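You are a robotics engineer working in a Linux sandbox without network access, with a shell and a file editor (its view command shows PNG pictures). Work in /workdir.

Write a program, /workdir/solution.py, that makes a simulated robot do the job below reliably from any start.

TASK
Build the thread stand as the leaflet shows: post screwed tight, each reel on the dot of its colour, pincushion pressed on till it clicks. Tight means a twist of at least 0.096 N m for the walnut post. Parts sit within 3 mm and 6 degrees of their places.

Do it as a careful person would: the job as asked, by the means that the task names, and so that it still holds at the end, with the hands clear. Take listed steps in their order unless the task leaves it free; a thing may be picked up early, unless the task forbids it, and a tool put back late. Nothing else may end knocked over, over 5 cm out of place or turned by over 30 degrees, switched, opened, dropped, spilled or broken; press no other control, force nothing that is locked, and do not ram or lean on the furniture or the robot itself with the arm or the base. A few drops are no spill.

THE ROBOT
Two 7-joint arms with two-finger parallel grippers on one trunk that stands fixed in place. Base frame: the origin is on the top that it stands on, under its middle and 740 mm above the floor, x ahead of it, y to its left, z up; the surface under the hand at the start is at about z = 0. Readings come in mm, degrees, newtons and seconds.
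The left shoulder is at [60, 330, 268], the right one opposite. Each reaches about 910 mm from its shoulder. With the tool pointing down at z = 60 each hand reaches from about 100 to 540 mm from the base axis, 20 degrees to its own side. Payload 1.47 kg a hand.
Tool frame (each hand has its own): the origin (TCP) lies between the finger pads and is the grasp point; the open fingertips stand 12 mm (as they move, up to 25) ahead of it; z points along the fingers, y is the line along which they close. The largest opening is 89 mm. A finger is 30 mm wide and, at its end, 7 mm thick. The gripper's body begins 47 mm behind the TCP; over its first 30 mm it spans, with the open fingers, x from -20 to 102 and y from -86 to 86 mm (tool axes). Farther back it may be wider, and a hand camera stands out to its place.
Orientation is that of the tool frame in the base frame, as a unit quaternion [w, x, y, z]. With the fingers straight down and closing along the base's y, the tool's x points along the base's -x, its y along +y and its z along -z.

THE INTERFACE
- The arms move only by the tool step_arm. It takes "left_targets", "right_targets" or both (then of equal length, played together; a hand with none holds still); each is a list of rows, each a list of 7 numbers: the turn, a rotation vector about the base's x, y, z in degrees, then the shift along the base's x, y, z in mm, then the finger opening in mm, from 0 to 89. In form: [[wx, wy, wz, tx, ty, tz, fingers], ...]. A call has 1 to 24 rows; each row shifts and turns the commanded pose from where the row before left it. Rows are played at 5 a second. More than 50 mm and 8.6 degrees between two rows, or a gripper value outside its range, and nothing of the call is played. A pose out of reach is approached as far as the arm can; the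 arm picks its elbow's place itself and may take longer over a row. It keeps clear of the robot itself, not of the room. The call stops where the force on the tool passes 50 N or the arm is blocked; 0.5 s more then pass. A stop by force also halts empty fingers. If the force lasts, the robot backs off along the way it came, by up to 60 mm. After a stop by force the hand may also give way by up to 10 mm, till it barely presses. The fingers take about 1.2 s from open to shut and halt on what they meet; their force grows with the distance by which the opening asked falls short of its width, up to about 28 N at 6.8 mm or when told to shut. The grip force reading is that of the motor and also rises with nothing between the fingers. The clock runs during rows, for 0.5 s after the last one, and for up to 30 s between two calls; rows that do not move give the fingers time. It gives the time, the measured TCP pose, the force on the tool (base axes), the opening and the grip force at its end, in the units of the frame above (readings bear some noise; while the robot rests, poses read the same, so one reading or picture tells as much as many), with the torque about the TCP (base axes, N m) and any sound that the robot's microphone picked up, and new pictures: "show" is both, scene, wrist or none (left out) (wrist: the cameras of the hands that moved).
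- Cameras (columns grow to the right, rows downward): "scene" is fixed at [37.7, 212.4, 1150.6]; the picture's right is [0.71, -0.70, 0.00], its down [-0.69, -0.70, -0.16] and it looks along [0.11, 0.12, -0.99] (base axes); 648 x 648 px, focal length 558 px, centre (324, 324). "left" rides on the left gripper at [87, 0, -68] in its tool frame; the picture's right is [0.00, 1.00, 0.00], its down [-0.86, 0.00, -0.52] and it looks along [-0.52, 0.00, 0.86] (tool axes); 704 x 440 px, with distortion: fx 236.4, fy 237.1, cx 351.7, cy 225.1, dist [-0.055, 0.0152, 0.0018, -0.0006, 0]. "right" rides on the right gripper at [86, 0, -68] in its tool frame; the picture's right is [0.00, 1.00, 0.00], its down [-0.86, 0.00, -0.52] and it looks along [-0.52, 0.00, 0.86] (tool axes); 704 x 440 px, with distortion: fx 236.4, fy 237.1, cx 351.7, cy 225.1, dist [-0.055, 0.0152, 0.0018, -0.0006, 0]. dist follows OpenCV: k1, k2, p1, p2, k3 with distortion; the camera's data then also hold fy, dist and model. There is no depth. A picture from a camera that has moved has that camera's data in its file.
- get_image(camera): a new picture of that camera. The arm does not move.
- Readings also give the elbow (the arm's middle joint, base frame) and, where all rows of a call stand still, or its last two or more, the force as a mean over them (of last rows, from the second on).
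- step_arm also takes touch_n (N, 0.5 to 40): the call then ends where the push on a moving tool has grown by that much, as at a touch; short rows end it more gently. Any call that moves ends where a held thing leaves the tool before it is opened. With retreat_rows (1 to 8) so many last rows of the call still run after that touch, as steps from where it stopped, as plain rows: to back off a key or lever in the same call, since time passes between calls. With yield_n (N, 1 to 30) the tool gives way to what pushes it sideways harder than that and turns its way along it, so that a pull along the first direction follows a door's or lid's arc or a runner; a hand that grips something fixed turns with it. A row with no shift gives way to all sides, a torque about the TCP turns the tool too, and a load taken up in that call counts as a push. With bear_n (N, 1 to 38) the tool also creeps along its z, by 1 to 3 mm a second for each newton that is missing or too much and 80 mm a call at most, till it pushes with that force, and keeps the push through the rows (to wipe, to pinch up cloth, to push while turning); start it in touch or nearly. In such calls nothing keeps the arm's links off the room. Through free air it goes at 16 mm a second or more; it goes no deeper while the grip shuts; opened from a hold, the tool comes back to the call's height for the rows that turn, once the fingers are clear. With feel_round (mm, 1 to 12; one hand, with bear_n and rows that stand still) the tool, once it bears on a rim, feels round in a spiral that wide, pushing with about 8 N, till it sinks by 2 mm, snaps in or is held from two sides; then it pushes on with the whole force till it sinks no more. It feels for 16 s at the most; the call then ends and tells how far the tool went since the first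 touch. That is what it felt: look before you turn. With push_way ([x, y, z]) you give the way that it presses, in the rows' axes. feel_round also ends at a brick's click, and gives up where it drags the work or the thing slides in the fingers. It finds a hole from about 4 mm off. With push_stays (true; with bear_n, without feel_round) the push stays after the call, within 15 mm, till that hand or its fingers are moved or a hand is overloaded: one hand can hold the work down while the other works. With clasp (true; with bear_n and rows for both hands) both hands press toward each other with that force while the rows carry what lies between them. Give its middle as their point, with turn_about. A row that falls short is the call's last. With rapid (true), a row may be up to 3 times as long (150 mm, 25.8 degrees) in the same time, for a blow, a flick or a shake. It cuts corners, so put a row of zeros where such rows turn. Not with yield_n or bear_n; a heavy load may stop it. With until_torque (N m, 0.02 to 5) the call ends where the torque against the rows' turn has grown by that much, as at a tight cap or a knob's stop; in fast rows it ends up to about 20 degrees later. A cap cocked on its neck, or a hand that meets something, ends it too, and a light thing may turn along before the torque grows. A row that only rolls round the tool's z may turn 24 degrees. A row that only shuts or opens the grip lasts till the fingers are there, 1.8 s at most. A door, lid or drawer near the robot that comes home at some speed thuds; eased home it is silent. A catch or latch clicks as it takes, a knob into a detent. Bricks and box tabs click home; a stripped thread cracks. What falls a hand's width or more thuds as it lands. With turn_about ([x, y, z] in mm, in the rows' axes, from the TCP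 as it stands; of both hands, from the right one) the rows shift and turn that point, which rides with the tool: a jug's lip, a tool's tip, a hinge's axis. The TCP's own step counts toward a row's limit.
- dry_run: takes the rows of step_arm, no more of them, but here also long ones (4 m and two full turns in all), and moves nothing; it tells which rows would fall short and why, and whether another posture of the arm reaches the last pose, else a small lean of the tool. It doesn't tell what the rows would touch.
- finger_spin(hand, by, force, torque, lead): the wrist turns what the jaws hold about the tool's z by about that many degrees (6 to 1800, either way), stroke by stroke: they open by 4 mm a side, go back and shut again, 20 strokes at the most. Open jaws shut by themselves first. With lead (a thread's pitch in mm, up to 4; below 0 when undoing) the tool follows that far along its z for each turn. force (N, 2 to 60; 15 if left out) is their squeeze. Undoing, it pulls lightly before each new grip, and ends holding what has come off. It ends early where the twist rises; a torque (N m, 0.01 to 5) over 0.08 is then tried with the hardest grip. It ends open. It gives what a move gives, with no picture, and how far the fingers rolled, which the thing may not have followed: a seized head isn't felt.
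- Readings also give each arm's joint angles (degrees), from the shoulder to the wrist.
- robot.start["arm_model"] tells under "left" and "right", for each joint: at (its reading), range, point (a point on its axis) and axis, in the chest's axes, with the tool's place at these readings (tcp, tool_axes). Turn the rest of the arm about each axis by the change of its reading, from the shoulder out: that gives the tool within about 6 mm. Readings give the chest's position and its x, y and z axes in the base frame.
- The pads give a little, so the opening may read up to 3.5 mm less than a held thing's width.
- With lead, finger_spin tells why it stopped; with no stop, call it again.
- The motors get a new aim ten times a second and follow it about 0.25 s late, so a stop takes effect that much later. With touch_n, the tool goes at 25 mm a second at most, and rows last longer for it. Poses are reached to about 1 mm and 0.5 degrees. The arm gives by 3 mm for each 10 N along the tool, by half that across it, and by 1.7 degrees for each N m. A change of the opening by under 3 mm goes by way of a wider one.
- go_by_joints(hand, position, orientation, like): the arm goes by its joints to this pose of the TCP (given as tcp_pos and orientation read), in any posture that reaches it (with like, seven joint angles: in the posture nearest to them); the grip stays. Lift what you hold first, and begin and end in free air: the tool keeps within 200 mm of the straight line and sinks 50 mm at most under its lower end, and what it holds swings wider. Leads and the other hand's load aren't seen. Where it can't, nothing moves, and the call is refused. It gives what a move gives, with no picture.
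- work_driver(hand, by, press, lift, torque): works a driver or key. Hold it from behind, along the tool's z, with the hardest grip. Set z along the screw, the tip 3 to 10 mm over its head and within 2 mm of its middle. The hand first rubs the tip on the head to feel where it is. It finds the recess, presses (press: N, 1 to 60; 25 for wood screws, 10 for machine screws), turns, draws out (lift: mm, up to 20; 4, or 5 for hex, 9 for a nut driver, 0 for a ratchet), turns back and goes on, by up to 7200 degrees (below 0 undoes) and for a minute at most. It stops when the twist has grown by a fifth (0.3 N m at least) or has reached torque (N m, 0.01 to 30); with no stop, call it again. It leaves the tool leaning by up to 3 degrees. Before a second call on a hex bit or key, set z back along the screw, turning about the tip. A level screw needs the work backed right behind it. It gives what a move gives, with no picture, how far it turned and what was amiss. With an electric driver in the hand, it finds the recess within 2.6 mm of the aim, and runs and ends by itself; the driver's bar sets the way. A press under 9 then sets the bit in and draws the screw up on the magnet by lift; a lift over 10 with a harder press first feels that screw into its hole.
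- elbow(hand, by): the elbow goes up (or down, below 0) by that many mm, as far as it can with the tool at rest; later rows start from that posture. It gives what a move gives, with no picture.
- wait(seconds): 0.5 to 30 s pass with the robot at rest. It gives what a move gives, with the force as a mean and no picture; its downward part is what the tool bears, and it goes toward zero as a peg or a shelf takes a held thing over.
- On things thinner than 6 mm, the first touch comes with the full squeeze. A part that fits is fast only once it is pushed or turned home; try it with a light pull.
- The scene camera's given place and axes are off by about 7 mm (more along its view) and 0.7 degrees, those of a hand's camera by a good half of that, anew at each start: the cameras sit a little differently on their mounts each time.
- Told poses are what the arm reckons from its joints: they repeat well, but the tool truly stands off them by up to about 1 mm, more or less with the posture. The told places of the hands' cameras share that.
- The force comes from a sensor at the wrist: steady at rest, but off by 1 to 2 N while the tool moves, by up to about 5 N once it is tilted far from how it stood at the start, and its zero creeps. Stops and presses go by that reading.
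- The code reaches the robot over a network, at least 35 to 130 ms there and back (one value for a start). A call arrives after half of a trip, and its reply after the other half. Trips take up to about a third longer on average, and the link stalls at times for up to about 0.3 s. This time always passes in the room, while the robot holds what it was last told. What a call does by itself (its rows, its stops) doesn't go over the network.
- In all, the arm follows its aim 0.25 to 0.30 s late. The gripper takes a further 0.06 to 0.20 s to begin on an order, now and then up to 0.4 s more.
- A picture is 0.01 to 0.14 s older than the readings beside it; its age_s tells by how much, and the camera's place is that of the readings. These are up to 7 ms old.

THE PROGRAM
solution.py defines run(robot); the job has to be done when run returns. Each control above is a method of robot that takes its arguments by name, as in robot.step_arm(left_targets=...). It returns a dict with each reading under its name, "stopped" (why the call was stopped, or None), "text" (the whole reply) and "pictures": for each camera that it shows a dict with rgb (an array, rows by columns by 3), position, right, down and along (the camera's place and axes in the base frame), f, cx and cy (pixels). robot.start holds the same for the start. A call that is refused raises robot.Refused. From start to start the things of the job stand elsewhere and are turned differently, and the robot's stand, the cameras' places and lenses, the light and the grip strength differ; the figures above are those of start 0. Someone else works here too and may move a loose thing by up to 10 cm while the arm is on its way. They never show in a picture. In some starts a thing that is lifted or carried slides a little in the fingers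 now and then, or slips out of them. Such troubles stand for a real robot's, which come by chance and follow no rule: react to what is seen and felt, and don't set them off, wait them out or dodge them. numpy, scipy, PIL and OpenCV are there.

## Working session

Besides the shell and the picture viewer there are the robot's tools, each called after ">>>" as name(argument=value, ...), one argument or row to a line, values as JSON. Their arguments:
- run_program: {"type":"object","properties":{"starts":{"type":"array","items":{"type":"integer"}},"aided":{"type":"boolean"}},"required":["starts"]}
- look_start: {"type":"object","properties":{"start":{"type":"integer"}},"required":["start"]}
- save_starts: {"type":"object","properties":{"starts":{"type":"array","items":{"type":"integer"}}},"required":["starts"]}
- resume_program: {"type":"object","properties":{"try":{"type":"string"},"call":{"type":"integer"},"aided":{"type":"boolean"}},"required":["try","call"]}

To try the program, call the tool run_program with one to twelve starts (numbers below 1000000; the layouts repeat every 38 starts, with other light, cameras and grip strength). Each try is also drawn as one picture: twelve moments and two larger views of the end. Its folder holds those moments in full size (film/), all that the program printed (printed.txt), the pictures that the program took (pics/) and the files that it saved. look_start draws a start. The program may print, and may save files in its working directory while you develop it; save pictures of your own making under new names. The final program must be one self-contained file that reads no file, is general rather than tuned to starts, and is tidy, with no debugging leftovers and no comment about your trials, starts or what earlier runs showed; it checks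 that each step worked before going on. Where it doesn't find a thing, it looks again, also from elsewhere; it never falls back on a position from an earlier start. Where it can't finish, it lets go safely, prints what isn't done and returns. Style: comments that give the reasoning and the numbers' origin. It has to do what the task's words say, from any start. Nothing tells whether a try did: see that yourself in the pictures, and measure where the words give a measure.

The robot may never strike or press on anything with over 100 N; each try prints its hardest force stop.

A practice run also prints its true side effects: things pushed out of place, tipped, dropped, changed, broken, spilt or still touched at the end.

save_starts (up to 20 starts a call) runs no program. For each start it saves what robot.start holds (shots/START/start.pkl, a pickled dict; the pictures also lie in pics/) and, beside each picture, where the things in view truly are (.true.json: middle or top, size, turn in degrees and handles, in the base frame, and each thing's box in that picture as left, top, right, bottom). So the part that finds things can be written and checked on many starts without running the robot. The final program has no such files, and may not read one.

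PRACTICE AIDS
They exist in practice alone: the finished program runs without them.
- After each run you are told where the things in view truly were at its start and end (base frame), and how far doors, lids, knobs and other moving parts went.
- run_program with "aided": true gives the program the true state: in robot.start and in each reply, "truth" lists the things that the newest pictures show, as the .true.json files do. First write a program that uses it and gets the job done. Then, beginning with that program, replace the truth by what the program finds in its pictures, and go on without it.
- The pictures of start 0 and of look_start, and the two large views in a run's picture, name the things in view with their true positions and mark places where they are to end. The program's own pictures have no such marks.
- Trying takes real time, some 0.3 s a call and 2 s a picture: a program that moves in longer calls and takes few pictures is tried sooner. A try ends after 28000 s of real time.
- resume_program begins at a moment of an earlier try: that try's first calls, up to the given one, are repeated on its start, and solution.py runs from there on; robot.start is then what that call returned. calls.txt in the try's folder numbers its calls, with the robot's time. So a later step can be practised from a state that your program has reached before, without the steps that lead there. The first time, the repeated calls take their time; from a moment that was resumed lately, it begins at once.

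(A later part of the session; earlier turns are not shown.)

```bash
cd /workdir; cat src/c_view.py src/d_arm.py
```

```text
# ---------------------------------------------------------------- pictures

def sample(image, pixels):
    """The image's values at these (column, row) places, interpolated; 0 outside."""
    flat = np.asarray(pixels, np.float32).reshape(-1, 2)
    padded = np.pad(flat, ((0, -len(flat) % 1024 + 1024), (0, 0))).reshape(-1, 1024, 2)
    values = cv2.remap(image, padded, None, cv2.INTER_LINEAR).reshape(-1, *image.shape[2:])
    return values[:len(flat)].reshape(*np.shape(pixels)[:-1], *image.shape[2:])


class View:
    """A picture of a hand's camera, with all that is needed to measure in it."""

    def __init__(self, picture, arm):
        self.arm, self.tool, self.opening = arm, arm.pose, arm.width
        self.rgb = picture["rgb"]
        axes = np.column_stack([picture[name] for name in ("right", "down", "along")])
        self.given = Pose(np.array(picture["position"], float), Rotation.from_matrix(axes).as_matrix())
        self.focal = np.array([picture["f"], picture.get("fy", picture["f"])])
        self.centre = np.array([picture["cx"], picture["cy"]])
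        self.dist = np.array(picture.get("dist", np.zeros(5)), float)
        self.covering = []      # (shape, pose) of the known things that may hide others
        self.kept = {}

    @property
    def camera(self):
        return self.given.carrying(self.arm.lens)

    def pixels(self, local):
        """Projects points of the camera's frame; those outside its field land far off."""
        k1, k2, p1, p2, k3 = self.dist
        depth = np.maximum(local[..., 2], 1e-3)
        x, y = np.clip(local[..., 0] / depth, -2.5, 2.5), np.clip(local[..., 1] / depth, -2.5, 2.5)
        r2 = x * x + y * y
        radial = 1 + r2 * (k1 + r2 * (k2 + r2 * k3))
        bent = np.stack([x * radial + 2 * p1 * x * y + p2 * (r2 + 2 * x * x),
                         y * radial + 2 * p2 * x * y + p1 * (r2 + 2 * y * y)], axis=-1)
        return bent * self.focal + self.centre

    def project(self, points):
        return self.pixels(self.camera.inward(points))

    def rays(self, pixels):
        """Directions, in the base frame, of the rays through these pixels."""
        matrix = np.array([[self.focal[0], 0, self.centre[0]], [0, self.focal[1], self.centre[1]], [0, 0, 1]])
        flat = cv2.undistortPoints(np.reshape(pixels, (-1, 1, 2)).astype(float), matrix, self.dist)[:, 0]
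        return unit(np.c_[flat, np.ones(len(flat))] @ self.camera.R.T)

    def behind_hand(self, points, margin):
        """Which points the hand's own fingers and body hide, taken `margin` mm fatter."""
        eye = self.tool.inward(self.camera.p)
        boxes = hand_boxes(round(self.opening))[:9]
        way = self.tool.inward(points)[:, None] - eye + 1e-9
        one, other = (boxes[:, 0] - margin - eye) / way, (boxes[:, 1] + margin - eye) / way
        enters, leaves = np.minimum(one, other).max(axis=2), np.maximum(one, other).min(axis=2)
        return ((enters < leaves) & (enters > 0) & (enters < 1)).any(axis=1)

    def behind_pillars(self, points):
        """Which points the arms' columns or the mast hide, or are inside them."""
        way = (self.camera.p - points)[..., :2]
        hidden = False
        for pillar in self.arm.pillars:
            offset = pillar.at[:2] - points[..., :2]
            share = ((offset * way).sum(axis=-1) / ((way ** 2).sum(axis=-1) + 1e-6)).clip(0, 1)
            hidden |= np.linalg.norm(offset - share[..., None] * way, axis=-1) < pillar.r[0] - 8
        return hidden

    def inside(self, pixels, border=4):
        size = np.array(self.rgb.shape[1::-1])
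        return ((pixels > border) & (pixels < size - 1 - border)).all(axis=-1)

    def remember(self, key, make):
        if key not in self.kept:
            self.kept[key] = make()

    @property
    def clear(self):
        """1 where the picture shows the room and not the hand."""
        def make():
            rows, columns = np.mgrid[2:self.rgb.shape[0]:4, 2:self.rgb.shape[1]:4]
            far = self.camera.p + 400 * self.rays(np.stack([columns, rows], axis=-1))
            hidden = self.behind_hand(far, 2.5).reshape(rows.shape)
            return cv2.resize((~hidden).astype(np.uint8), self.rgb.shape[1::-1], interpolation=cv2.INTER_NEAREST)
        return self.remember("clear", make)

    def shows(self, points):
        pixels = self.project(points)
        return self.inside(pixels) & (sample(self.clear, pixels) > 0) & ~self.behind_pillars(points)

    @property
    def tones(self):
        """Lightness, redness and blueness as logarithms of ratios, so that exposure and colour
        cast only add a constant; the table's own tone is taken off, which removes that."""
        def make():
            red, green, blue = np.moveaxis(np.log(self.rgb.astype(np.float32) + 12), -1, 0)
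            tones = np.dstack([(red + green + blue) / 3, red - green, blue - (red + green) / 2])
            some = cv2.resize(tones, None, fx=0.125, fy=0.125, interpolation=cv2.INTER_AREA).reshape(-1, 3)
            # Under any light the table is the commonest bright thing of a yellowish hue.
            wood = some[(some[:, 2] < -0.15) & (some[:, 1] < -0.6 * some[:, 2]) & (some[:, 1] > -0.05)
                        & (some[:, 0] > np.log(70))]
            return tones - np.median(wood if len(wood) > 50 else some, axis=0)
        return self.remember("tones", make)

    @property
    def texture(self):
        """How full of edges each neighbourhood is, and how many of them run across the others:
        the latter is high on small things and nil on wood grain and straight rims."""
        def make():
            tones = cv2.GaussianBlur(self.tones * np.float32([1, 2.5, 2]), (0, 0), 1)
            gx, gy = cv2.Scharr(tones, -1, 1, 0) / 32, cv2.Scharr(tones, -1, 0, 1) / 32
            squared = gx * gx + gy * gy
            xx, yy, xy = (cv2.GaussianBlur((a * b).sum(-1) / (squared.sum(-1) + 0.04 ** 2), (0, 0), 4)
                          for a, b in ((gx, gx), (gy, gy), (gx, gy)))
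            edges = cv2.GaussianBlur(squared[..., 0] / (squared[..., 0] + 0.06 ** 2), (0, 0), 5)
            return np.dstack([edges, xx + yy - np.hypot(xx - yy, 2 * xy)])
        return self.remember("texture", make)

    def grain(self, level):
        """How the edges run, at 1 / 2**level of the size: twice the gradient's angle as a vector
        whose length goes to 1 on a clear edge of any contrast."""
        def make():
            tones = self.tones * np.float32([1, 2.5, 2])
            for _ in range(level):
                tones = cv2.pyrDown(tones)
            gx, gy = cv2.Scharr(tones, -1, 1, 0) / 32, cv2.Scharr(tones, -1, 0, 1) / 32
            xx, yy, xy = (gx * gx).sum(-1), (gy * gy).sum(-1), (gx * gy).sum(-1)
            field = np.dstack([xx - yy, 2 * xy]) / (xx + yy + 0.05 ** 2)[..., None]
            return cv2.GaussianBlur(field, (0, 0), 0.6)
        return self.remember(("grain", level), make)

    def trace(self, shape, seen, spacing=3.0):
        """The shape's edges that show, when it has the pose `seen` in the camera's frame: their
        points in the shape's frame, their pixels and their normals. Spacing is in pixels."""
        distance = np.linalg.norm(seen.outward([0, 0, shape.height / 2]))
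        points, ways = shape.outline(seen.inverse().p, spacing * distance / self.focal[0])
        local = seen.outward(points)
        pixels = self.pixels(local)
        world = self.camera.outward(local)
        shown = self.inside(pixels) & ~self.behind_hand(world, 1.0)
        for other, pose in self.covering:
            if spread(pose.p, self.camera.outward(seen.p)) < 130:
                shown &= ~other.covers(pose.inward(world), pose.inward(self.camera.p))
        along = unit(self.pixels(seen.outward(points + 0.2 * ways)) - pixels)
        return points[shown], pixels[shown], np.c_[-along[:, 1], along[:, 0]][shown]

    def edges_near(self, pixels, normals, reach):
        """For each pixel, how far along its normal the nearest clear edge lies, and its weight."""
        image = self.remember("colours", lambda: cv2.GaussianBlur(self.rgb.astype(np.float32), (0, 0), 0.6))
        steps = np.arange(-reach - 1.5, reach + 1.6, 0.5)
        across = pixels[:, None] + steps[:, None] * normals[:, None]
        aside = np.c_[-normals[:, 1], normals[:, 0]][:, None]
        colours = sum(sample(image, across + k * aside) for k in (-1, 0, 1)) / 3
        change = (colours[:, 2:] - colours[:, :-2]) / (colours.mean(axis=(1, 2), keepdims=True) + 25)
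        grey = change.mean(axis=2, keepdims=True)
        slope = np.sqrt(grey[..., 0] ** 2 + 4 * ((change - grey) ** 2).sum(axis=2))
        before, here, after = slope[:, :-2], slope[:, 1:-1], slope[:, 2:]
        offsets = steps[2:-2] + 0.25 * (after - before) / np.maximum(2 * here - before - after, 1e-6)
        merit = np.where((here >= before) & (here > after), here / (1 + (steps[2:-2] / reach) ** 2), 0)
        best = (np.arange(len(pixels)), merit.argmax(axis=1))
        strength = np.where(merit[best] > 0, here[best], 0)
        return np.where(strength > 0, offsets[best], 0), strength ** 2 / (strength ** 2 + 0.05 ** 2)


def fit(views, shape, seen_by, spreads, reaches=(4, 2.5, 1.5, 1.5)):
    """Moves a shape until its outline lies on the edges in the views. seen_by(x, view) is its
    pose in a view's camera frame for the unknowns x, which start at 0 and are expected within
    `spreads`. Returns x and the share of the outline that found an edge within a pixel."""
    spreads = np.array(spreads, float)
    x, support = np.zeros(len(spreads)), 0.0
    for reach in reaches:
        marks = []
        for view in views:
            points, pixels, normals = view.trace(shape, seen_by(x, view))
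            if len(points) >= 8:
                offsets, weights = view.edges_near(pixels, normals, reach)
                marks.append((view, points, pixels + offsets[:, None] * normals, normals, weights))
        if not marks:
            return x, 0.0

        def gaps(x):
            return np.concatenate([((view.pixels(seen_by(x, view).outward(points)) - found) * normals).sum(axis=1)
                                   for view, points, found, normals, _ in marks])

        weights = np.concatenate([mark[4] for mark in marks])
        for _ in range(4):
            gap = gaps(x)
            slopes = np.column_stack([(gaps(x + 0.01 * one) - gap) / 0.01 for one in np.eye(len(x))])
            # Edges are good to about half a pixel, but neighbours err together: hence the low trust.
            trust = weights / (1 + (gap / (0.35 * reach)) ** 2)
            x = x - np.linalg.solve(slopes.T @ (trust[:, None] * slopes) + np.diag(spreads ** -2),
                                    slopes.T @ (trust * gap) + x / spreads ** 2)
        support = float(np.mean(weights * (np.abs(gaps(x)) < 1.0)))
    return x, support


# ---------------------------------------------------------------- the arms

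# From arm_model: shoulder to elbow, elbow to wrist, and the wrist's offsets to the TCP.
UPPER_ARM, FOREARM, WRIST_ASIDE, WRIST_BEHIND = 297.7, 351.2, 76.0, 246.8
# The elbow's range keeps the wrist 134 to 649 mm from the shoulder; some is held in reserve.
WRIST_NEAREST, WRIST_FARTHEST = 142.0, 644.0
ROLL_LIMIT = 158.0      # the last joint ends at 175 degrees, and the elbow's drift takes some
WIDE_OPEN = 88.0


class Arm:
    """One arm: its readings, the pose that it was told, and its ways of moving."""

    def __init__(self, robot, side):
        self.robot, self.side = robot, side
        model = robot.start["arm_model"][side]
        self.shoulder = np.add(robot.start["chest position"], model["point"][0])
        self.outward = np.sign(self.shoulder[1])    # the sense in which it swings to its own side
        self.sense = np.sign(model["axis"][0][2])   # whether its first joint counts up or down
        # The arms' columns and the scene camera's mast, as thick as the robot's own guard takes them.
        self.pillars = [Lathe([(64, 0), (64, 330)], self.shoulder[:2] * [1, flip]) for flip in (1, -1)]
        self.pillars.append(Lathe([(52, 0), (52, 130)]))
        self.read(robot.start)
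        self.told = self.pose
        self.opening = min(WIDE_OPEN, self.width)
        self.lens = Pose(np.zeros(3), np.eye(3))    # the camera's true pose in its given one
        self.load = None                            # the part in the fingers
        self.grasp = None                           # and its pose in the tool's frame

    def read(self, reply):
        w, x, y, z = reply[self.side + "_orientation"]
        self.pose = Pose(np.array(reply[self.side + "_tcp_pos"], float),
                         Rotation.from_quat([x, y, z, w]).as_matrix())
        self.width = reply[self.side + "_gripper_width"]
        self.force = np.array(reply.get(self.side + "_mean force", reply[self.side + "_ft_force"]))
        self.joints = np.array(reply[self.side + "_joint angles"])
        self.reply = reply
        self.stopped = reply["stopped"] or ""

    def radius(self, p):
        return spread(p, self.shoulder)

    def bearing(self, p):
        return bearing(p - self.shoulder)

    def around(self, radius, angle, z):
        """The point at this distance and bearing from the arm's own axis."""
        return self.shoulder * [1, 1, 0] + radius * heading(angle) + z * UP

    def posture(self, pose):
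        """Wrist, elbow and last joint's angle with the elbow up, as the arm holds it by itself."""
        flange = pose.p - WRIST_BEHIND * pose.axis
        aside = unit(np.cross(pose.axis, heading(self.bearing(flange) + 90)))
        wrist = flange - WRIST_ASIDE * aside
        span = np.linalg.norm(wrist - self.shoulder)
        line = (wrist - self.shoulder) / span
        along = (UPPER_ARM ** 2 - FOREARM ** 2 + span ** 2) / (2 * span)
        across = np.sqrt(max(UPPER_ARM ** 2 - along ** 2, 0))
        outer = np.cross(line, heading(self.bearing(flange) + 90))
        return wrist, self.shoulder + along * line + across * outer, bearing(aside @ pose.R)

    def strain(self, pose):
        """0 for an easy pose, up to 1 at the end of the arm's ranges, infinite beyond."""
        wrist, _, roll = self.posture(pose)
        span = np.linalg.norm(wrist - self.shoulder)
        strain = max(0.0, (WRIST_NEAREST + 40 - span) / 40, (span - WRIST_FARTHEST + 30) / 30,
                     (abs(roll) - ROLL_LIMIT + 50) / 50)
        return strain if strain <= 1 else np.inf

    def arc(self, a, b):
        """Poses from a (left out) to b that swing round the arm's own axis, so that neither
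        the first nor the last joint has to pass its end."""
        def polar(pose):
            angle = self.bearing(pose.p)
            return np.array([self.radius(pose.p), angle, pose.p[2],
                             wrap(pose.azimuth - angle), pose.tilt])

        def pose_at(share):
            radius, angle, z, roll, tilt = first + share * change
            askew = turn(rotvec(leans[1] @ leans[0].T) * share) @ leans[0]
            return Pose(self.around(radius, angle, z), tool_axes(angle + roll, tilt) @ askew)

        first, change = polar(a), polar(b) - polar(a)
        leans = [tool_axes(pose.azimuth, pose.tilt).T @ pose.R for pose in (a, b)]
        sweep = np.radians(change[1]) * max(self.radius(a.p), self.radius(b.p))
        turning = np.hypot(change[1] + change[3], change[4]) + np.linalg.norm(rotvec(leans[1] @ leans[0].T))
        n = int(np.ceil(max(1, np.linalg.norm([change[0], sweep, change[2]]) / 46, turning / 8.2)))
        return [pose_at(k / n) for k in range(1, n + 1)]

    def rows(self, poses):
        return [[*map(float, rotvec(b.R @ a.R.T)), *map(float, b.p - a.p), float(self.opening)]
                for a, b in zip([self.told] + poses, poses)]

    def manages(self, poses):
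        """Whether the robot itself sees no obstacle in its joints or its body on this way."""
        kept = np.unique(np.linspace(0, len(poses) - 1, 24).round().astype(int))
        rows = self.rows([poses[k] for k in kept])
        try:
            return "short" not in self.robot.dry_run(**{self.side + "_targets": rows})["text"]
        except self.robot.Refused:
            return False

    def play(self, poses, **options):
        """Runs through the poses; tells whether the last one was reached without a stop."""
        for k in range(0, len(poses), 24):
            part = poses[k:k + 24]
            self.read(self.robot.step_arm(**{self.side + "_targets": self.rows(part)}, **options))
            miss = self.pose.p - part[-1].p
            if self.stopped or np.linalg.norm(miss) > 4 or np.linalg.norm(rotvec(self.pose.R @ part[-1].R.T)) > 3:
                self.told = self.pose
                return False
            # The joints stick by some tenths of a millimetre, now this way and now that, so the
            # readings are only blended into what the arm is taken to have been told.
            self.told = Pose(part[-1].p + 0.3 * miss,
                             turn(0.3 * rotvec(self.pose.R @ part[-1].R.T)) @ part[-1].R)
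        return True

    def line(self, goal, step=45.0, **options):
        return self.play(between(self.told, goal, step), **options)

    def set_fingers(self, opening):
        self.opening = opening
        told = self.told
        self.play([told])
        if not self.stopped:
            self.told = told

    def call(self, control, **arguments):
        """A control that moves the arm by itself and leaves it told to stay where it is."""
        self.read(getattr(self.robot, control)(hand=self.side, **arguments))
        self.told = self.pose

    def drifted(self, by):
        """The elbow drifts sideways as the tool rolls, till the arm's ranges are no longer as reckoned."""
        return abs(wrap(self.joints[0] * self.sense - self.bearing(self.posture(self.pose)[0]))) > by

    def straighten(self):
        """Brings back the plain posture, with the arm in one upright plane, and leaves the tool where it is."""
        angle, pose = self.bearing(self.pose.p), self.told
        plain = self.joints * [0, 1, 0, 1, 0, 1, 0]
        plain[[0, 6]] = self.sense * angle, -self.sense * wrap(pose.azimuth - angle)
        x, y, z, w = Rotation.from_matrix(pose.R).as_quat()
        self.call("go_by_joints", position=pose.p.tolist(), orientation=[w, x, y, z], like=plain.tolist())
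```

```bash
cd /workdir; cat src/e_bench.py
```

```text
# ---------------------------------------------------------------- the bench and the ways over it

# width: between the pads. hold: the stretch of the axis that the pads may take. pinch: the height
# aimed at, which the fingertips pass by `depth`. ledge: what the fingers must stay above.
# lying: the axis' lean when it has fallen over. steady: a lean from which it surely falls upright,
# half of the angle at which its middle would pass the edge of its base.
Kind = namedtuple("Kind", "shape width hold pinch depth ledge lying steady")
KINDS = {"foot": Kind(FOOT, 7, (23, 33), 29, 5, BOSS_TOP, None, 0),
         "post": Kind(POST, 23, (60, 75), 73.5, 12, 0, 90, 6),
         "reel": Kind(REEL, 32, (4, 42), 32, 12, 0, 90, 18),
         "tier": Kind(TIER, 24, (8, 25), 18, 8, TIER_TOP, None, 18),
         "thimble": Kind(THIMBLE, 17, (4, 19), 13, 8, 0, 98, 21),
         "pincushion": Kind(CUSHION, 44, (22, 36), 29, 11, 0, 70, 11)}
BOARD_TOP = 8.0
THREAD_START = 27.0     # the post's underside when it rests on the stud, four turns short of the boss
HIGH = 330.0            # the leaflet, the tallest thing on the table, stands 265 mm high
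FINGER_ROOM = 16.0      # how much wider than a part the fingers stand when they come and go
# The camera meets the table at a tilt of -30 degrees, the wrist at 63. With the hand turned
# sideways the wrist stays higher, and the gripper's body sets the limit.
TILTS = (0, -10, 10, -18, 18, -28, 28, 40, 50, 60)
MID_TILT, FLATTEST = 20, 74
# An idle arm is swung out to its own side, with the hump of its shoulder away from the middle,
# and stretched so far that its upper arm does not lean back over the table. Till the clutter is
# charted, it stays near straight ahead, where the hump keeps behind and between the columns.
PARK_ANGLES, FIRST_PARK_ANGLE, PARK_RADIUS = {"left": 125, "right": 90}, 15, 500
# Let go this far above its seat, a reel still has 19 mm of its peg to guide it down, and the hand
# stays above the post.
EARLY = 30.0


class Part:
    """A part, and its place in the stand: at `place` in the frame of `base`, on a pin that stands `pin` higher."""

    def __init__(self, kind, base=None, place=None, pin=None, colour=None):
        self.kind, self.base, self.place, self.pin, self.colour = kind, base, place, pin, colour
        self.name = f"{colour} {kind}" if colour else kind
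        self.form = KINDS[kind]
        self.shape = self.form.shape
        self.pose = None        # None while it is not known where it is
        self.fitted = base is None

    @property
    def middle(self):
        return self.shape.middle(self.pose)

    @property
    def lean(self):
        return angle_between(self.pose.axis, UP)

    @property
    def opening(self):
        return self.form.width + FINGER_ROOM

    @property
    def seat(self):
        base = self.base.pose if self.base.fitted else self.base.seat
        return Pose(base.outward(self.place), base.R)

    def grasps(self):
        """Tool poses that hold the part, each with a cost. The fingers always close square to its axis."""
        form, pose = self.form, self.pose
        if self.lean < 25:
            frames = [(swing(UP, pose.axis) @ tool_axes(azimuth, tilt), abs(tilt) / 25)
                      for azimuth in range(0, 360, 15) for tilt in TILTS]
            pinches = [form.pinch, form.pinch + 4]
        else:
            azimuths = range(0, 360, 15) if self.lean > 165 else bearing(pose.axis) + np.array([0, 180])
            frames = [(tool_axes(azimuth, tilt), 0) for azimuth in azimuths for tilt in TILTS]
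            pinches = np.mean(form.hold) + np.array([0, 3, -3, 6])
        tip = fingertip(form.width)
        floor = max(self.shape.bottom(pose), 0) + form.ledge + 2.5
        stretch = pose.outward(np.arange(*form.hold)[:, None] * UP)
        for (axes, cost), (rank, pinch) in itertools.product(frames, enumerate(pinches)):
            tool = Pose(pose.outward(pinch * UP) + (form.depth - tip) * axes[:, 2], axes)
            tool = tool.raised(max(0, floor - tool.p[2] - tip * axes[2, 2] + 15 * abs(axes[2, 0])))
            x, _, z = tool.inward(stretch).T
            covered = np.sum((np.abs(x) < 14) & (z < tip - 1) & (z > tip - 32))
            if covered >= 4 and hand_bottom(tool, form.width) > floor - form.ledge - 1:
                yield cost + 0.3 * rank + 4 / covered, tool

    def held_by(self, tool):
        """Its pose in the tool's frame. A reel's ends are alike, so the handier one counts as its top."""
        grasp = tool.inverse().carrying(self.pose)
        if self.kind == "reel" and grasp.axis @ tool_axes(0, MID_TILT)[2] < 0:
            return grasp.turned(turn(180 * grasp.R[:, 0]), self.shape.middle(grasp))
        return grasp

    def mountings(self, grasp):
        """Tool poses that have the part, held so, in its seat or above it on its pin, each with a cost."""
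        seat, tilt = self.seat, np.degrees(np.arctan2(grasp.axis[0], -grasp.axis[2]))
        if self.kind == "tier":
            return [(0, seat.turned(turn(spin * UP), seat.p).carrying(grasp.inverse())) for spin in (0, 180)]
        frames = [tool_axes(azimuth, round(tilt)) for azimuth in range(0, 360, 10) if -32 < tilt < 65]
        frames = [swing(axes @ grasp.axis, UP) @ axes for axes in frames]
        seated = [(0, Pose(seat.p - axes @ grasp.p, axes)) for axes in frames]
        return seated + [(1.2, tool.raised(EARLY)) for _, tool in seated if self.kind == "reel"]

    def settings(self, grasp, spot):
        """Tool poses that stand the part, held so, on the table, each with a cost. A part that is
        upside down is laid on its side, since the hand can't turn it farther at one go."""
        upright = MID_TILT + wrap(np.degrees(np.arctan2(grasp.axis[0], -grasp.axis[2])) - MID_TILT)
        choices = []
        for tilt in {round(np.clip(upright, min(TILTS), most)) for most in (max(TILTS), FLATTEST)}:
            lean = abs(upright - tilt)
            if lean <= self.form.steady:
                cost = 2 * lean / self.form.steady
            elif self.lean > 140 and abs(lean - self.form.lying) < 25:
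                cost = abs(lean - self.form.lying) / 10
            else:
                continue
            ends = [self.shape.resting(spot, 0, tool_axes(azimuth, tilt) @ grasp.R) for azimuth in range(0, 360, 20)]
            choices += [(cost, end.carrying(grasp.inverse())) for end in ends]
        return choices


def box_gap(boxes, points):
    """The least distance between any of the boxes and any of the points."""
    lowest, highest = boxes[:, 0].min(axis=0), boxes[:, 1].max(axis=0)
    points = points[((points > lowest - 40) & (points < highest + 40)).all(axis=1), None]
    outside = np.maximum(boxes[:, 0] - points, points - boxes[:, 1]).clip(0)
    return float(np.sqrt((outside ** 2).sum(axis=2).min(initial=40 ** 2)))


def arm_gap(arm, tool, boxes, points):
    """How near the hand, the wrist and the forearm (about 45 mm in radius) come to the points."""
    wrist, elbow, _ = arm.posture(tool)
    gap = box_gap(boxes, tool.inward(points))
    if wrist[2] > points[:, 2].max(initial=0) + 90:
        return gap
    return min(gap, cdist(wrist + np.linspace(0, 0.6, 4)[:, None] * (elbow - wrist), points).min(initial=99) - 45)


def hover(tool):
    """Where the hand stops on its way to a pose, to look: the fingers are then out of the line of sight."""
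    return tool.shifted(40 * UP - 60 * tool.axis)


class Bench:
    """What is known to stand on the table, and how the arms can move among it."""

    def __init__(self, robot):
        self.robot = robot
        self.arms = [Arm(robot, side) for side in ("left", "right")]
        self.foot = foot = Part("foot")
        self.post = Part("post", foot, THREAD_START * UP, STUD_TOP - THREAD_START)
        shoulder = BOSS_TOP + SHOULDER
        self.tier = tier = Part("tier", foot, shoulder * UP, SPIGOT_TOP - SHOULDER)
        self.cushion = Part("pincushion", tier, TIER.height * UP, SPIGOT_TOP - SHOULDER - TIER.height)
        # In the leaflet's order.
        self.parts = [foot, self.post,
                      *[Part("reel", foot, PEGS[colour] + FOOT_TOP * UP, PEG_TOP - FOOT_TOP, colour) for colour in DOTS],
                      tier, *[Part("thimble", tier, stub + TIER_TOP * UP, STUB_TOP - TIER_TOP) for stub in STUBS],
                      self.cushion]
        self.top = self.bare = self.boards = self.clutter = np.zeros((0, 3))
        self.pillars = np.vstack([pillar.skin(14) for pillar in self.arms[0].pillars])
        self.swings = dict.fromkeys(self.arms, FIRST_PARK_ANGLE)    # how far out each arm may swing

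    def standing(self, without=None):
        """The parts that are known to be on the table or on the stand."""
        skip = [without] + [arm.load for arm in self.arms]
        return [part for part in self.parts if part.pose and part not in skip]

    def things(self, without=None):
        return np.vstack([part.pose.outward(part.shape.skin) for part in self.standing(without)] + [self.boards])

    def hindrance(self, arm, tool, opening, things, wanted=12.0):
        """A cost for a pose: 0 when the arm is at ease and `wanted` mm clear of everything, infinite
        when it would touch something. Clutter is only roughly known, so it never rules a pose out."""
        cost = max(arm.strain(tool), arm.strain(hover(tool)))
        if cost == np.inf or hand_bottom(tool, opening) < 1 or arm.posture(tool)[0][2] < 56:
            return np.inf
        boxes = hand_boxes(opening)
        near, own = arm_gap(arm, tool, boxes, things), box_gap(boxes, tool.inward(self.pillars))
        if min(near, own) < 1.5:
            return np.inf
        return (cost + 3 * max(0, 1 - near / wanted) ** 2 + 3 * max(0, 1 - own / 30)
                + 6 * max(0, 1 - arm_gap(arm, tool, boxes, self.clutter) / 40))

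    def ranked(self, arm, part, choices, things):
        """The (cost, tool pose) choices that are free of obstacles, best first."""
        costed = [(cost + self.hindrance(arm, tool, part.opening, things), tool) for cost, tool in choices]
        return sorted([choice for choice in costed if choice[0] < np.inf], key=lambda choice: choice[0])

    def mountings(self, arm, part, grasp):
        return self.ranked(arm, part, part.mountings(grasp), self.things(part))

    def spots(self, part):
        """Places on the bare table, well away from everything, from which an arm that can mount the
        part takes it with ease; the nearer ones first."""
        grasp = tool_pose((part.form.pinch + 12) * UP, 0).inverse()
        spins = range(0, 180, 30) if part.kind == "tier" else [0]
        costs = [min([cost for spin in spins for cost, _ in self.mountings(arm, part, Pose(grasp.p, turn(spin * UP) @ grasp.R))],
                     default=np.inf) for arm in self.arms]
        builders = [arm for arm, cost in zip(self.arms, costs) if cost <= min(costs) + 1]
        grid = table_grid(20).reshape(-1, 3)
        radii = np.array([np.linalg.norm((grid - arm.shoulder)[:, :2], axis=1) for arm in builders])
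        grid = grid[((radii > 270) & (radii < 570)).any(axis=0)]
        bare, reach = cKDTree(self.bare), part.shape.radius + 25
        for angle in range(0, 360, 45):
            grid = grid[bare.query(grid + reach * heading(angle))[0] < 4]
        others = np.vstack([self.things(part), self.pillars, self.clutter])
        room = cKDTree(others[:, :2]).query(grid[:, :2])[0] - part.shape.radius
        order = np.argsort(np.linalg.norm(grid - part.middle, axis=1) + 6 * (75 - room).clip(0))
        spots = []
        for spot in grid[order][room[order] > 25]:
            if all(spread(spot, other) > 75 for other in spots):
                spots.append(spot)
        return spots[:20]

    def settings(self, arm, part, grasp, spots):
        """Poses that set the held part down on one of the first spots that this arm can serve."""
        things, found = self.things(part), []
        for spot in spots:
            choices = self.ranked(arm, part, part.settings(grasp, spot), things)
            found += [(cost + spread(spot, part.middle) / 400, tool) for cost, tool in choices[:2]]
            if sum(cost < 3 for cost, _ in found) >= 6:
                break
        return sorted(found, key=lambda choice: choice[0])

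    def transfers(self, arm, part, puts_for):
        """(cost, pick, put) for the ways in which this arm can take the part and put it somewhere,
        best first. puts_for(grasp) gives the ranked puts; grasps that differ only by a turn about the
        part's axis share them."""
        known, found = {}, []
        for cost, pick in self.ranked(arm, part, part.grasps(), self.things(part)):
            if len(found) > 200 and cost > min(option[0] for option in found) + 2:
                break
            grasp = part.held_by(pick)
            key = tuple(np.r_[grasp.p, 30 * (grasp.R.ravel() if part.kind == "tier" else grasp.axis)].round())
            if key not in known:
                known[key] = puts_for(grasp)
            found += [(cost + more, pick, put) for more, put in known[key]]
        return sorted(found, key=lambda option: option[0])

    def route(self, arm, start, goal):
        """Up, round and down again, at the lowest height at which hand and load pass over
        everything; so a part that slips out has not far to fall."""
        things = np.vstack([self.things(), self.clutter])
        boxes = hand_boxes(round(arm.opening))
        if arm.load:
            skin = arm.grasp.outward(arm.load.shape.skin)
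            boxes = np.vstack([boxes, [[skin.min(axis=0), skin.max(axis=0)]]])
        wanted = max(5, min(25, *(arm_gap(arm, pose, boxes, things) - 2 for pose in (start, goal))))
        lowest = max(start.p[2], goal.p[2])
        for height in np.arange(lowest, max(lowest, HIGH + 60) + 1, 25):
            up, over = (pose.raised(height - pose.p[2]) for pose in (start, goal))
            across = arm.arc(up, over)
            if all(arm_gap(arm, pose, boxes, things) > wanted for pose in [up] + across):
                break
        return ((between(start, up) if up.p[2] > start.p[2] + 1 else []) + across
                + (between(over, goal) if over.p[2] > goal.p[2] + 1 else []))

    def reaches(self, arm, tool):
        """Whether the robot, which knows its own body best, can come down to this pose."""
        return arm.manages(self.route(arm, arm.told, hover(tool)) + between(hover(tool), tool))

    def travel(self, arm, goal):
        """Goes to the pose if the robot finds the way free, and tells whether it did."""
        way = self.route(arm, arm.told, goal)
        if not arm.manages(way):
            return False
        if not arm.play(way):
            raise Setback(f"the {arm.side} arm stopped on its way: {arm.stopped or 'it fell short'}")
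        return True

    def rise(self, arm, angle=None, radius=None):
        """Takes the hand up to where it can swing freely, then round to this bearing, and the arm
        into its plain posture."""
        here = arm.bearing(arm.told.p)
        roll = np.clip(wrap(arm.told.azimuth - here), -140, 140)
        ready = tool_pose(arm.around(np.clip(arm.radius(arm.told.p), 330, 480), here, HIGH), here + roll)
        for lift in (HIGH - arm.told.p[2], 120, 60, 0):
            way = between(arm.told, arm.told.raised(max(lift, 0)))
            way += arm.arc(way[-1], ready)
            if arm.manages(way):
                break
        arm.play(way)
        if angle is not None:
            way = arm.arc(arm.told, tool_pose(arm.around(radius or arm.radius(ready.p), angle, HIGH), angle))
            if arm.drifted(8) and not arm.manages(way):
                arm.straighten()
            arm.play(way)
        if arm.drifted(8):
            arm.straighten()

    def widen_swings(self):
        """The hump stands out by 130 mm to an arm's right, and is 50 mm in radius."""
        for arm in self.arms:
            for angle in range(FIRST_PARK_ANGLE, PARK_ANGLES[arm.side] + 1, 5):
                if cdist([arm.around(130, arm.outward * angle - 90, 240)], self.clutter).min(initial=99) < 65:
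                    break
                self.swings[arm] = angle

    def parked(self, arm):
        return np.linalg.norm(arm.pose.p - arm.around(PARK_RADIUS, arm.outward * self.swings[arm], HIGH)) < 20

    def park(self, arm):
        if not self.parked(arm):
            self.rise(arm, arm.outward * self.swings[arm], PARK_RADIUS)

    def use(self, arm, point):
        """Gets the other arm out of the way, and this one ready to work at the point."""
        for other in self.arms:
            if other is not arm:
                self.park(other)
        angle = arm.bearing(point)
        if arm.drifted(30) or abs(angle - arm.bearing(arm.told.p)) > 60:
            self.rise(arm, arm.outward * np.clip(arm.outward * angle, -110, self.swings[arm]))
```

```bash
cd /workdir; cat src/f_sight.py
```

```text
# ---------------------------------------------------------------- finding things

def table_grid(step, middle=(425, 0), reach=(575, 850)):
    """Points on the table; by default all that the hands can reach."""
    x, y = (np.arange(c - r, c + r + 0.1, step) for c, r in zip(middle, np.broadcast_to(reach, 2)))
    return np.stack(np.meshgrid(x, y, [0.0], indexing="ij"), axis=-1)[:, :, 0]


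def gather(views, points, image_of):
    """What each view shows at these points, and a weight that is 0 where it can't see them and
    grows with the number of pixels that it has for a patch of the table."""
    values, weights = [], []
    for view in views:
        way = (view.camera.p - points) / 400
        values.append(sample(image_of(view), view.project(points)))
        weights.append(view.shows(points) * way[..., 2].clip(0) / np.linalg.norm(way, axis=-1) ** 3)
    return np.array(values), np.array(weights)


def blend(views, points, image_of):
    """The weighted mean of what the views show at these points, and its weight."""
    values, weights = gather(views, points, image_of)
    total = weights.sum(axis=0)
    return np.einsum("v...c,v...->...c", values, weights / np.maximum(total, 1e-6)), total


def peaks(scores, least, apart):
    """Indices of the local maxima, best first."""
    found = np.argwhere((scores == ndimage.maximum_filter(scores, 2 * apart + 1)) & (scores > least))
    return [tuple(at) for at in found[np.argsort(-scores[tuple(found.T)])]]


def settle(views, shape, pose, spreads, reaches=(4, 2.5, 1.5, 1.5), axes=np.eye(3)):
    """Fits a pose to the edges. `spreads` tell how far it may shift along the axes and turn about them."""
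    def moved(x):
        return pose.turned(turn(axes @ x[3:]), shape.middle(pose)).shifted(axes @ x[:3])

    x, support = fit(views, shape, lambda x, view: view.camera.inverse().carrying(moved(x)), spreads, reaches)
    return moved(x), support


def nearest_views(views, point, count):
    return sorted([view for view in views if view.shows(point[None])[0]],
                  key=lambda view: np.linalg.norm(view.camera.p - point))[:count]


def find_foot(views):
    """The foot is where a blue dot faces a yellow one, and a red dot a green one."""
    step = 5
    grid = table_grid(step)
    tones, _ = blend(views, grid + FOOT_TOP * UP, lambda view: view.tones)
    _, redness, blueness = np.moveaxis(cv2.GaussianBlur(tones, (0, 0), 8 / step), -1, 0)
    yaws, scores = range(0, 360, 10), []
    for yaw in yaws:
        def at(plane, colour):
            return np.roll(plane, -np.round(PEG_CIRCLE * heading(yaw + DOTS[colour])[:2] / step).astype(int), (0, 1))
        scores.append(np.min([at(blueness, "blue") - at(blueness, "yellow"), at(redness, "red") - at(redness, "green"),
                              2 * (at(blueness, "blue") - at(blueness, "red")),
                              2 * (at(redness, "yellow") - at(redness, "green"))], axis=0))
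    for cell in peaks(np.max(scores, axis=0), 0.15, 8)[:4]:
        guess = Pose(grid[cell], turn(yaws[np.argmax([score[cell] for score in scores])] * UP))
        for view in nearest_views(views, guess.p + FOOT_TOP * UP, 3):
            pose, support = settle([view], FOOT, guess, [10, 10, 6, 0.01, 0.01, 6], (8, 5, 3, 2, 1.5))
            if support > 0.5:
                return Pose(pose.p * [1, 1, 0], pose.R)
    return None


def calibrate(arm, views, foot):
    """Finds how the arm's camera really sits from pictures of the foot: as the hand turns and
    sinks, an error of the mount would make the foot seem to wander."""
    def unpack(x):
        return Pose(x[:3], turn(x[3:6])), Pose(foot.p + [*x[6:8], 0], turn(x[8] * UP) @ foot.R)

    def seen_by(x, view):
        lens, pose = unpack(x)
        return view.given.carrying(lens).inverse().carrying(pose)

    x, support = fit(views, FOOT, seen_by, [6, 6, 6, 1, 1, 1, 8, 8, 3], (14, 10, 7, 5, 3, 2, 1.5, 1.5))
    arm.lens, foot = unpack(x)
    return foot, support


def opened(mask, size):
    return cv2.morphologyEx(mask.astype(np.uint8), cv2.MORPH_OPEN, np.ones((size, size))) > 0


def russet(tones):
    """Shade and sheen only make the table's wood more or less yellow, which moves its tone along
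    one line. This is the distance from that line towards red: 0.07 to 0.2 on the boards."""
    return tones[..., 1] + 0.55 * tones[..., 2]


def chart(views, anchor):
    """Points on the table top where parts may lie, on its bare stretches, on the boards, and in the
    clutter. The anchor is the place of something round that is known to stand on the table."""
    step = 4
    grid = table_grid(step)
    mosaic, weight = blend(views, grid + BOARD_TOP / 2 * UP, lambda view: np.dstack([view.tones, view.texture]))
    hue = russet(cv2.GaussianBlur(mosaic, (0, 0), 0.7))
    # Print and cloth are full of edges, and paler than wood.
    _, _, paleness, edges, _ = np.moveaxis(cv2.GaussianBlur(mosaic, (0, 0), 4), -1, 0)
    distance = np.linalg.norm(grid - anchor, axis=-1)
    busy = (edges + paleness.clip(0) > 0.25) & (distance > 1.2 * FOOT.radius)
    # The floor is as red as the boards, so the table is outlined first: the wood that joins on to the anchor.
    patches, _ = ndimage.label(opened((np.abs(hue) < 0.06) & (weight > 0) & ~busy & (distance > FOOT.radius), 9))
    bare = np.isin(patches, patches[distance < 2.5 * FOOT.radius]) & (patches > 0)
    corners = cv2.boxPoints(cv2.minAreaRect(cv2.findNonZero(bare.astype(np.uint8))))
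    top = cv2.fillConvexPoly(np.zeros(bare.shape, np.uint8), corners.round().astype(np.int32), 1) > 0
    # Clutter is what is busy over far more than the tier's area. Any of it may be as tall as the leaflet.
    # From afar, the robot's own white arms would be taken for clutter.
    blots, _ = ndimage.label(opened(busy & top & (weight > 0.4), 22))
    cluttered = (np.bincount(blots.ravel())[blots] * step ** 2 > 8 * TIER.radius ** 2) & (blots > 0)
    board = opened((hue >= 0.06) & top & ~cluttered & (distance > FOOT.radius), 9)
    clutter = grid[::6, ::6][cluttered[::6, ::6]][:, None] + np.linspace(20, 265, 8)[:, None] * UP
    open_top = ndimage.binary_dilation(top, iterations=5) & ~ndimage.binary_dilation(cluttered, iterations=3)
    return grid[open_top], grid[bare], grid[board] + BOARD_TOP * UP, clutter.reshape(-1, 3)


def resting_axes(kind):
    """The ways in which a part of this kind can come to rest."""
    form = KINDS[kind]
    if kind == "tier":
        return [turn(yaw * UP) for yaw in range(0, 180, 15)]
    full_turn = 180 if kind == "reel" else 360
    fallen = [turn(form.lying * heading(azimuth)) for azimuth in range(0, full_turn, 10 if kind == "post" else 20)]
    return [np.eye(3)] + fallen + ([turn([180, 0, 0])] if kind in ("thimble", "pincushion") else [])


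def agreement(views, shape, pose, shifts, step):
    """For each shift of the pose, how well the edges in the views run along its outline (-1 to 1)."""
    total, count = np.zeros(len(shifts)), 0
    for view in views:
        middle = shape.middle(pose)
        scale = view.focal[0] / np.linalg.norm(view.camera.p - middle)
        level = int(np.clip(np.log2(step * scale / 0.9), 0, 3))
        spacing = max(1.5 * 2 ** level, scale * (shape.radius + shape.height / 2) / 9)
        _, pixels, normals = view.trace(shape, view.camera.inverse().carrying(pose), spacing)
        if len(pixels) >= 10:
            places = pixels + (view.project(middle + shifts) - view.project(middle))[:, None]
            ways = np.c_[normals[:, 0] ** 2 - normals[:, 1] ** 2, 2 * normals[:, 0] * normals[:, 1]]
            total += (sample(view.grain(level), places / 2 ** level) * ways).sum(axis=2).mean(axis=1)
            count += 1
    return total / max(count, 1)


def paint(views, shape, pose, lowest, highest):
    """The tones that the views show on this band of the shape."""
    band = shape.skin[(shape.skin[:, 2] >= lowest) & (shape.skin[:, 2] <= highest)]
    tones = [np.zeros((0, 3))]
    for view in views:
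        points = pose.outward(band[~shape.covers(band, pose.inward(view.camera.p))])
        tones.append(sample(view.tones, view.project(points[view.shows(points)])))
    return np.vstack(tones)


# The threads' hues, as bearings in the plane of redness and blueness.
HUES = {"red": -10, "blue": 105, "green": 165, "yellow": -70}


def thread_colours(views, pose):
    """How strongly a reel shows each colour. Blur mixes the flanges' wood into the thread, so
    only the more vivid third of what is seen counts."""
    chroma = paint(views, REEL, pose, 8, 34)[:, 1:]
    vivid = chroma[np.argsort(-np.linalg.norm(chroma, axis=1))[:len(chroma) // 3 + 1]].sum(axis=0) / (len(chroma) // 3 + 1)
    return {colour: float(vivid @ heading(hue)[:2]) for colour, hue in HUES.items()}


def looks_right(views, kind, pose):
    """Walnut is dark, the cushion is red, and steel is bluer than any wood."""
    shape = KINDS[kind].shape
    tones = paint(views, shape, pose, 20 if kind == "pincushion" else 0, 70)
    if len(tones) < 5:
        return False
    lightness, redness, _ = np.median(tones, axis=0)
    return {"post": lightness < -0.55 and redness > 0.05, "pincushion": redness > 0.13,
            "thimble": np.percentile(tones[:, 2], 90) > 0.05}.get(kind, True)


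def polish(views, shape, pose):
    """The best pose near this one, and how well the edges agree with it."""
    pose, _ = settle(views, shape, pose, [3, 3, 1.5, 3, 3, 6])
    if angle_between(pose.axis, UP) < 3.5:
        pose = pose.turned(swing(pose.axis, UP), shape.middle(pose))
        pose, _ = settle(views, shape, pose, [2, 2, 1.5, 0.01, 0.01, 6], (2, 1.5))
    return agreement(views, shape, pose, np.zeros((1, 3)), 1)[0], pose


def sight(views, kind, around, levels, reach):
    """The likeliest way in which a part of this kind rests near the point, as (agreement, pose)."""
    shape, step = KINDS[kind].shape, 3
    shifts = table_grid(step, (0, 0), reach).reshape(-1, 3)
    guesses = []
    for level, axes in itertools.product(levels, resting_axes(kind)):
        pose = shape.resting(around, level, axes)
        scores = agreement(views, shape, pose, shifts, step)
        guesses.append((scores.max(), pose.shifted(shifts[scores.argmax()])))
    guesses.sort(key=lambda guess: -guess[0])
    upright = [guess for guess in guesses[2:] if guess[1].axis[2] > 0.9]
    polished = [polish(views, shape, pose) for score, pose in guesses[:2] + upright[:1]
                if score > 0.22 and looks_right(views, kind, pose)]
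    return max(polished, key=lambda found: found[0], default=(0.0, None))
```

```bash
cd /workdir; cat src/g_lookout.py
```

```text
# ---------------------------------------------------------------- keeping track of the parts

# The least agreement that counts as a sighting from afar. The bigger kinds come first, since a
# small shape also fits on pieces of a big one.
FROM_AFAR = {"tier": 0.5, "pincushion": 0.52, "post": 0.38, "reel": 0.33, "thimble": 0.3}
FROM_NEAR = 0.42


def viewpoints(arm, point):
    """Poses from which the arm's camera sees the point from different sides."""
    radius, angle = arm.radius(point), arm.bearing(point)
    if radius > 680:
        return [tool_pose(arm.around(min(radius - 80, 700), angle + aside, 220), angle, 40) for aside in (-9, 0, 9)]
    return [tool_pose(arm.around(np.clip(radius, 240, 600), angle, z), angle + roll)
            for z, roll in ((260, -110), (165, -55), (260, 0), (165, 55), (260, 110))]


class Lookout(Bench):
    """Keeps what is known about the bench up to date, by the hands' cameras."""

    def __init__(self, robot):
        super().__init__(robot)
        self.mistakes = []      # (kind, point) of the sightings that a close look did not bear out

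    def look(self, arm):
        return View(self.robot.get_image(camera=arm.side)["pictures"][arm.side], arm)

    def heed(self, views, but=None):
        """Tells the views which things may hide the one that is looked for."""
        for view in views:
            view.covering = [(part.shape, part.pose) for part in self.standing(but)]
            if view.arm.load not in (None, but):
                view.covering.append((view.arm.load.shape, view.tool.carrying(view.arm.grasp)))

    def views_from(self, arm, poses):
        arm.opening = WIDE_OPEN
        things, boxes = np.vstack([self.things(), self.clutter]), hand_boxes(WIDE_OPEN)
        return [self.look(arm) for pose in poses if arm_gap(arm, pose, boxes, things) > 20 and self.travel(arm, pose)]

    def survey(self, offset, least=-75):
        """Each arm sweeps from the middle to its own side, looking down and ahead by turns."""
        views = []
        for arm in self.arms:
            stops = zip(np.arange(-75, 106, 30) + offset, itertools.cycle([(380, 0), (480, 40)]))
            poses = [tool_pose(arm.around(radius, arm.outward * angle, HIGH), arm.outward * angle, tilt)
                     for angle, (radius, tilt) in stops if least <= angle - offset <= self.swings[arm]]
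            if poses:
                self.use(arm, poses[0].p)
                views += self.views_from(arm, poses)
        return views

    def get_bearings(self, offset):
        """Finds the foot, the true mounting of the cameras, the table and the parts."""
        for arm in self.arms:
            self.rise(arm)
        views, reached = self.survey(offset), min(self.swings.values())
        foot = find_foot(views)
        self.top, self.bare, self.boards, self.clutter = chart(views, foot.p if foot else np.zeros(3))
        self.widen_swings()
        note("swings", *self.swings.values(), foot and foot.p)  #DEV
        views += self.survey(offset, reached + 1)
        foot = find_foot(views)
        if foot is None:
            raise Setback("the foot is not to be seen")
        for arm in reversed(self.arms):
            self.use(arm, foot.p)
            near = self.views_from(arm, viewpoints(arm, foot.p))
            # Views from right above can't tell a turn of the camera from one of the foot; those of the survey can.
            aside = nearest_views([view for view in views if view.arm is arm], foot.p, 3)
            foot, _ = calibrate(arm, near, foot)
            foot, support = calibrate(arm, near + aside, foot)
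            note("cal", arm.side, len(near), support, foot.p, arm.lens.p, rotvec(arm.lens.R))  #DEV
            if support < 0.4:
                raise Setback(f"the {arm.side} camera's pictures of the foot do not agree")
            views += near
        self.foot.pose = foot
        self.top, self.bare, self.boards, self.clutter = chart(views, foot.p)
        self.search(views, FROM_AFAR)

    def levels(self, point):
        """The heights of what a part near this point may rest on."""
        levels = [0.0]
        if (np.linalg.norm((self.boards - point)[:, :2], axis=1) < 60).any():
            levels.append(BOARD_TOP)
        for part, top in ((self.foot, FOOT_TOP), (self.tier, TIER_TOP)):
            if part.pose and spread(part.pose.p, point) < part.shape.radius + 15:
                levels.append(part.pose.p[2] + top)
        return levels

    def vacant(self, kind, pose):
        """Whether a sighting is clear of the known parts, the robot and earlier mistakes."""
        shape = KINDS[kind].shape
        middle = shape.middle(pose)
        core = 0.6 * pose.outward(shape.skin) + 0.4 * middle
        return (not any(part.shape.contains(part.pose.inward(core)).any() for part in self.standing())
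                and cdist([middle[:2]], self.pillars[:, :2]).min() > 20
                and all(spread(middle, point) > 15 for other, point in self.mistakes if other == kind))

    def search(self, views, least, around=None):
        """Looks in the views for the parts whose places are not known; with `around`, only so far
        from that point as someone may have moved them."""
        grid = table_grid(4) if around is None else table_grid(4, around[:2], 132)
        texture, _ = blend(views, grid + 22 * UP, lambda view: view.texture)
        top = cKDTree(self.top)
        seeds = [grid[cell] for cell in peaks(cv2.GaussianBlur(texture[..., 1], (0, 0), 1.5), 0.22, 4)
                 if top.query(grid[cell])[0] < 4]
        for kind in least:
            missing = [part for part in self.parts if part.kind == kind and part.pose is None]
            self.heed(views)
            found = []
            for seed in seeds if missing else []:
                near = nearest_views(views, seed + 20 * UP, 3)
                score, pose = sight(near, kind, seed, self.levels(seed), 45 if kind == "tier" else 27)
                if score > least[kind] and self.vacant(kind, pose):
                    colours = thread_colours(near, pose) if kind == "reel" else {None: 0}
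                    # Most parts stand, and only thread has a strong colour.
                    found += [(score + 0.06 * (pose.axis[2] > 0.9) + np.clip(colours[part.colour], -0.3, 0.3), part, pose)
                              for part in missing]
            self.found = found  #DEV
            for merit, part, pose in sorted(found, key=lambda one: -one[0]):
                if part.pose is None and self.vacant(kind, pose):
                    part.pose = pose
                    note("found", part.name, merit, part.middle, part.lean)  #DEV

    def find(self, part, around):
        """Looks for a part where it last was, then all over the table, from new places each time."""
        if around is not None:
            arm = min(self.arms, key=lambda arm: abs(arm.radius(around) - 380))
            self.use(arm, around)
            views = self.views_from(arm, viewpoints(arm, around))
            if views:
                self.search(views, dict.fromkeys(FROM_AFAR, FROM_NEAR), around)
        for offset in (15, 0, -12):
            if part.pose is None:
                self.search(self.survey(offset), FROM_AFAR)
        if part.pose is None:
            raise Setback(f"the {part.name} is not to be seen")

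    def examine(self, views, part):
        """Measures a part in close views. If it is not there, its place is no longer known."""
        self.heed(views, part)
        middle, (score, pose), part.pose = part.middle, polish(views, part.shape, part.pose), None
        # One view can hardly tell a part on a board from a bigger one beyond it, so the pose
        # known so far stands unless another is clearly better.
        score, pose = max((score + 0.07, pose), sight(views, part.kind, middle, self.levels(middle), 18), key=lambda one: one[0])
        note("examine", part.name, score, pose and part.shape.middle(pose), pose and angle_between(pose.axis, UP))  #DEV
        if score < FROM_NEAR:
            self.mistakes.append((part.kind, middle))
            self.search(views, {part.kind: FROM_NEAR}, middle)
            raise Setback(f"the {part.name} is not where it was seen")
        owner = part
        if part.colour:
            colours = thread_colours(views, pose)
            note("colours", colours)  #DEV
            owner = max((reel for reel in self.parts if reel.colour and not reel.fitted), 
                        key=lambda reel: colours[reel.colour] + 0.05 * (reel is part))
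        part.pose, owner.pose = owner.pose, pose
        if owner is not part:
            raise Setback(f"what seemed to be the {part.name} is the {owner.name}")

    def mind_neighbours(self, view, part):
        """Someone may have moved another part into the hand's way."""
        for other in self.standing(part):
            if not other.fitted and spread(other.middle, part.middle) < 190 and view.shows(other.pose.outward(other.shape.skin)).all():
                self.heed([view], other)
                score, _ = polish([view], other.shape, other.pose)
                note("neighbour", other.name, score)  #DEV
                if score < FROM_AFAR[other.kind]:
                    middle, pose, other.pose = other.middle, other.pose, None
                    self.search([view], {other.kind: FROM_NEAR}, middle)
                    other.pose = other.pose or pose

    def measure_grasp(self, view):
        """Fits the held part, which may have slid or swung between the pads but stays square to them."""
        arm, tool = view.arm, view.tool
        part = arm.load
        self.heed([view], part)
        start, across = tool.carrying(arm.grasp), tool.R[:, 1]
        axes = np.column_stack([np.cross(across, start.axis), across, start.axis])
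        fits = [settle([view], part.shape, start, [1.5, 0.5, 1, 0.1, 0.05, 5], axes=axes)]
        guesses = [(0, 0)] if fits[0][1] > 0.55 else itertools.product((-6, 0, 6, 12), (-24, -12, 0, 12, 24))
        for slide, pitch in guesses:
            guess = start.turned(turn(pitch * across), tool.outward(20 * UP)).shifted(slide * tool.axis)
            fits.append(settle([view], part.shape, guess, [2, 0.5, 2, 0.3, 2, 5], (6, 4, 2.5, 1.5, 1.5), axes))
        # The part stood straight when it was gripped. Seen end on, a swing hardly shows and edges
        # behind it may feign one, so a swing is only believed if it fits clearly better.
        pose, support = max(fits, key=lambda one: one[1] + 0.1 * (one is fits[0]))
        note("grasps", fits[0][1], fits[1][1], rotvec(fits[1][0].R @ start.R.T) @ axes)  #DEV
        note("grasp", part.name, len(fits), support, (pose.p - start.p) @ axes, rotvec(pose.R @ start.R.T) @ axes)  #DEV
        if support < 0.3:
            raise Setback(f"the {part.name} is not seen in the hand")
        arm.grasp = tool.inverse().carrying(pose)

    def measure_stand(self, view, part):
        """Fits what the part goes on, and sets the whole stand's place by the top of the part's pin."""
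        base = part.base
        self.heed([view], base)
        seen, support = settle([view], base.shape, base.pose, [4, 4, 1.2, 0.3, 0.3, 3], (8, 5, 3, 2, 1.5, 1.5))
        note("stand", base.name, support, seen.p - base.pose.p, rotvec(seen.R @ base.pose.R.T))  #DEV
        if support < 0.35:
            raise Setback(f"the {base.name} is not where it was")
        level = seen.turned(swing(seen.axis, UP), seen.outward(part.place + part.pin * UP))
        change = level.raised(base.pose.p[2] - level.p[2]).carrying(base.pose.inverse())
        for other in self.parts:
            if other.fitted:
                other.pose = change.carrying(other.pose)

    def sits(self, view, part):
        """Whether the part is seen in its seat. The task allows 3 mm and 6 degrees; one view
        tells the height less well than the rest."""
        self.heed([view], part)
        seat = part.seat
        score, pose = polish([view], part.shape, part.pose)
        off = pose.p - seat.p
        note("sits", part.name, score, off, rotvec(pose.R @ seat.R.T))  #DEV
        if score < 0.35 or np.hypot(*off[:2]) > 3 or abs(off[2]) > 4 or angle_between(pose.axis, UP) > 5:
            return False
        part.pose = Pose(seat.p, swing(pose.axis, UP) @ pose.R)
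        return True
```

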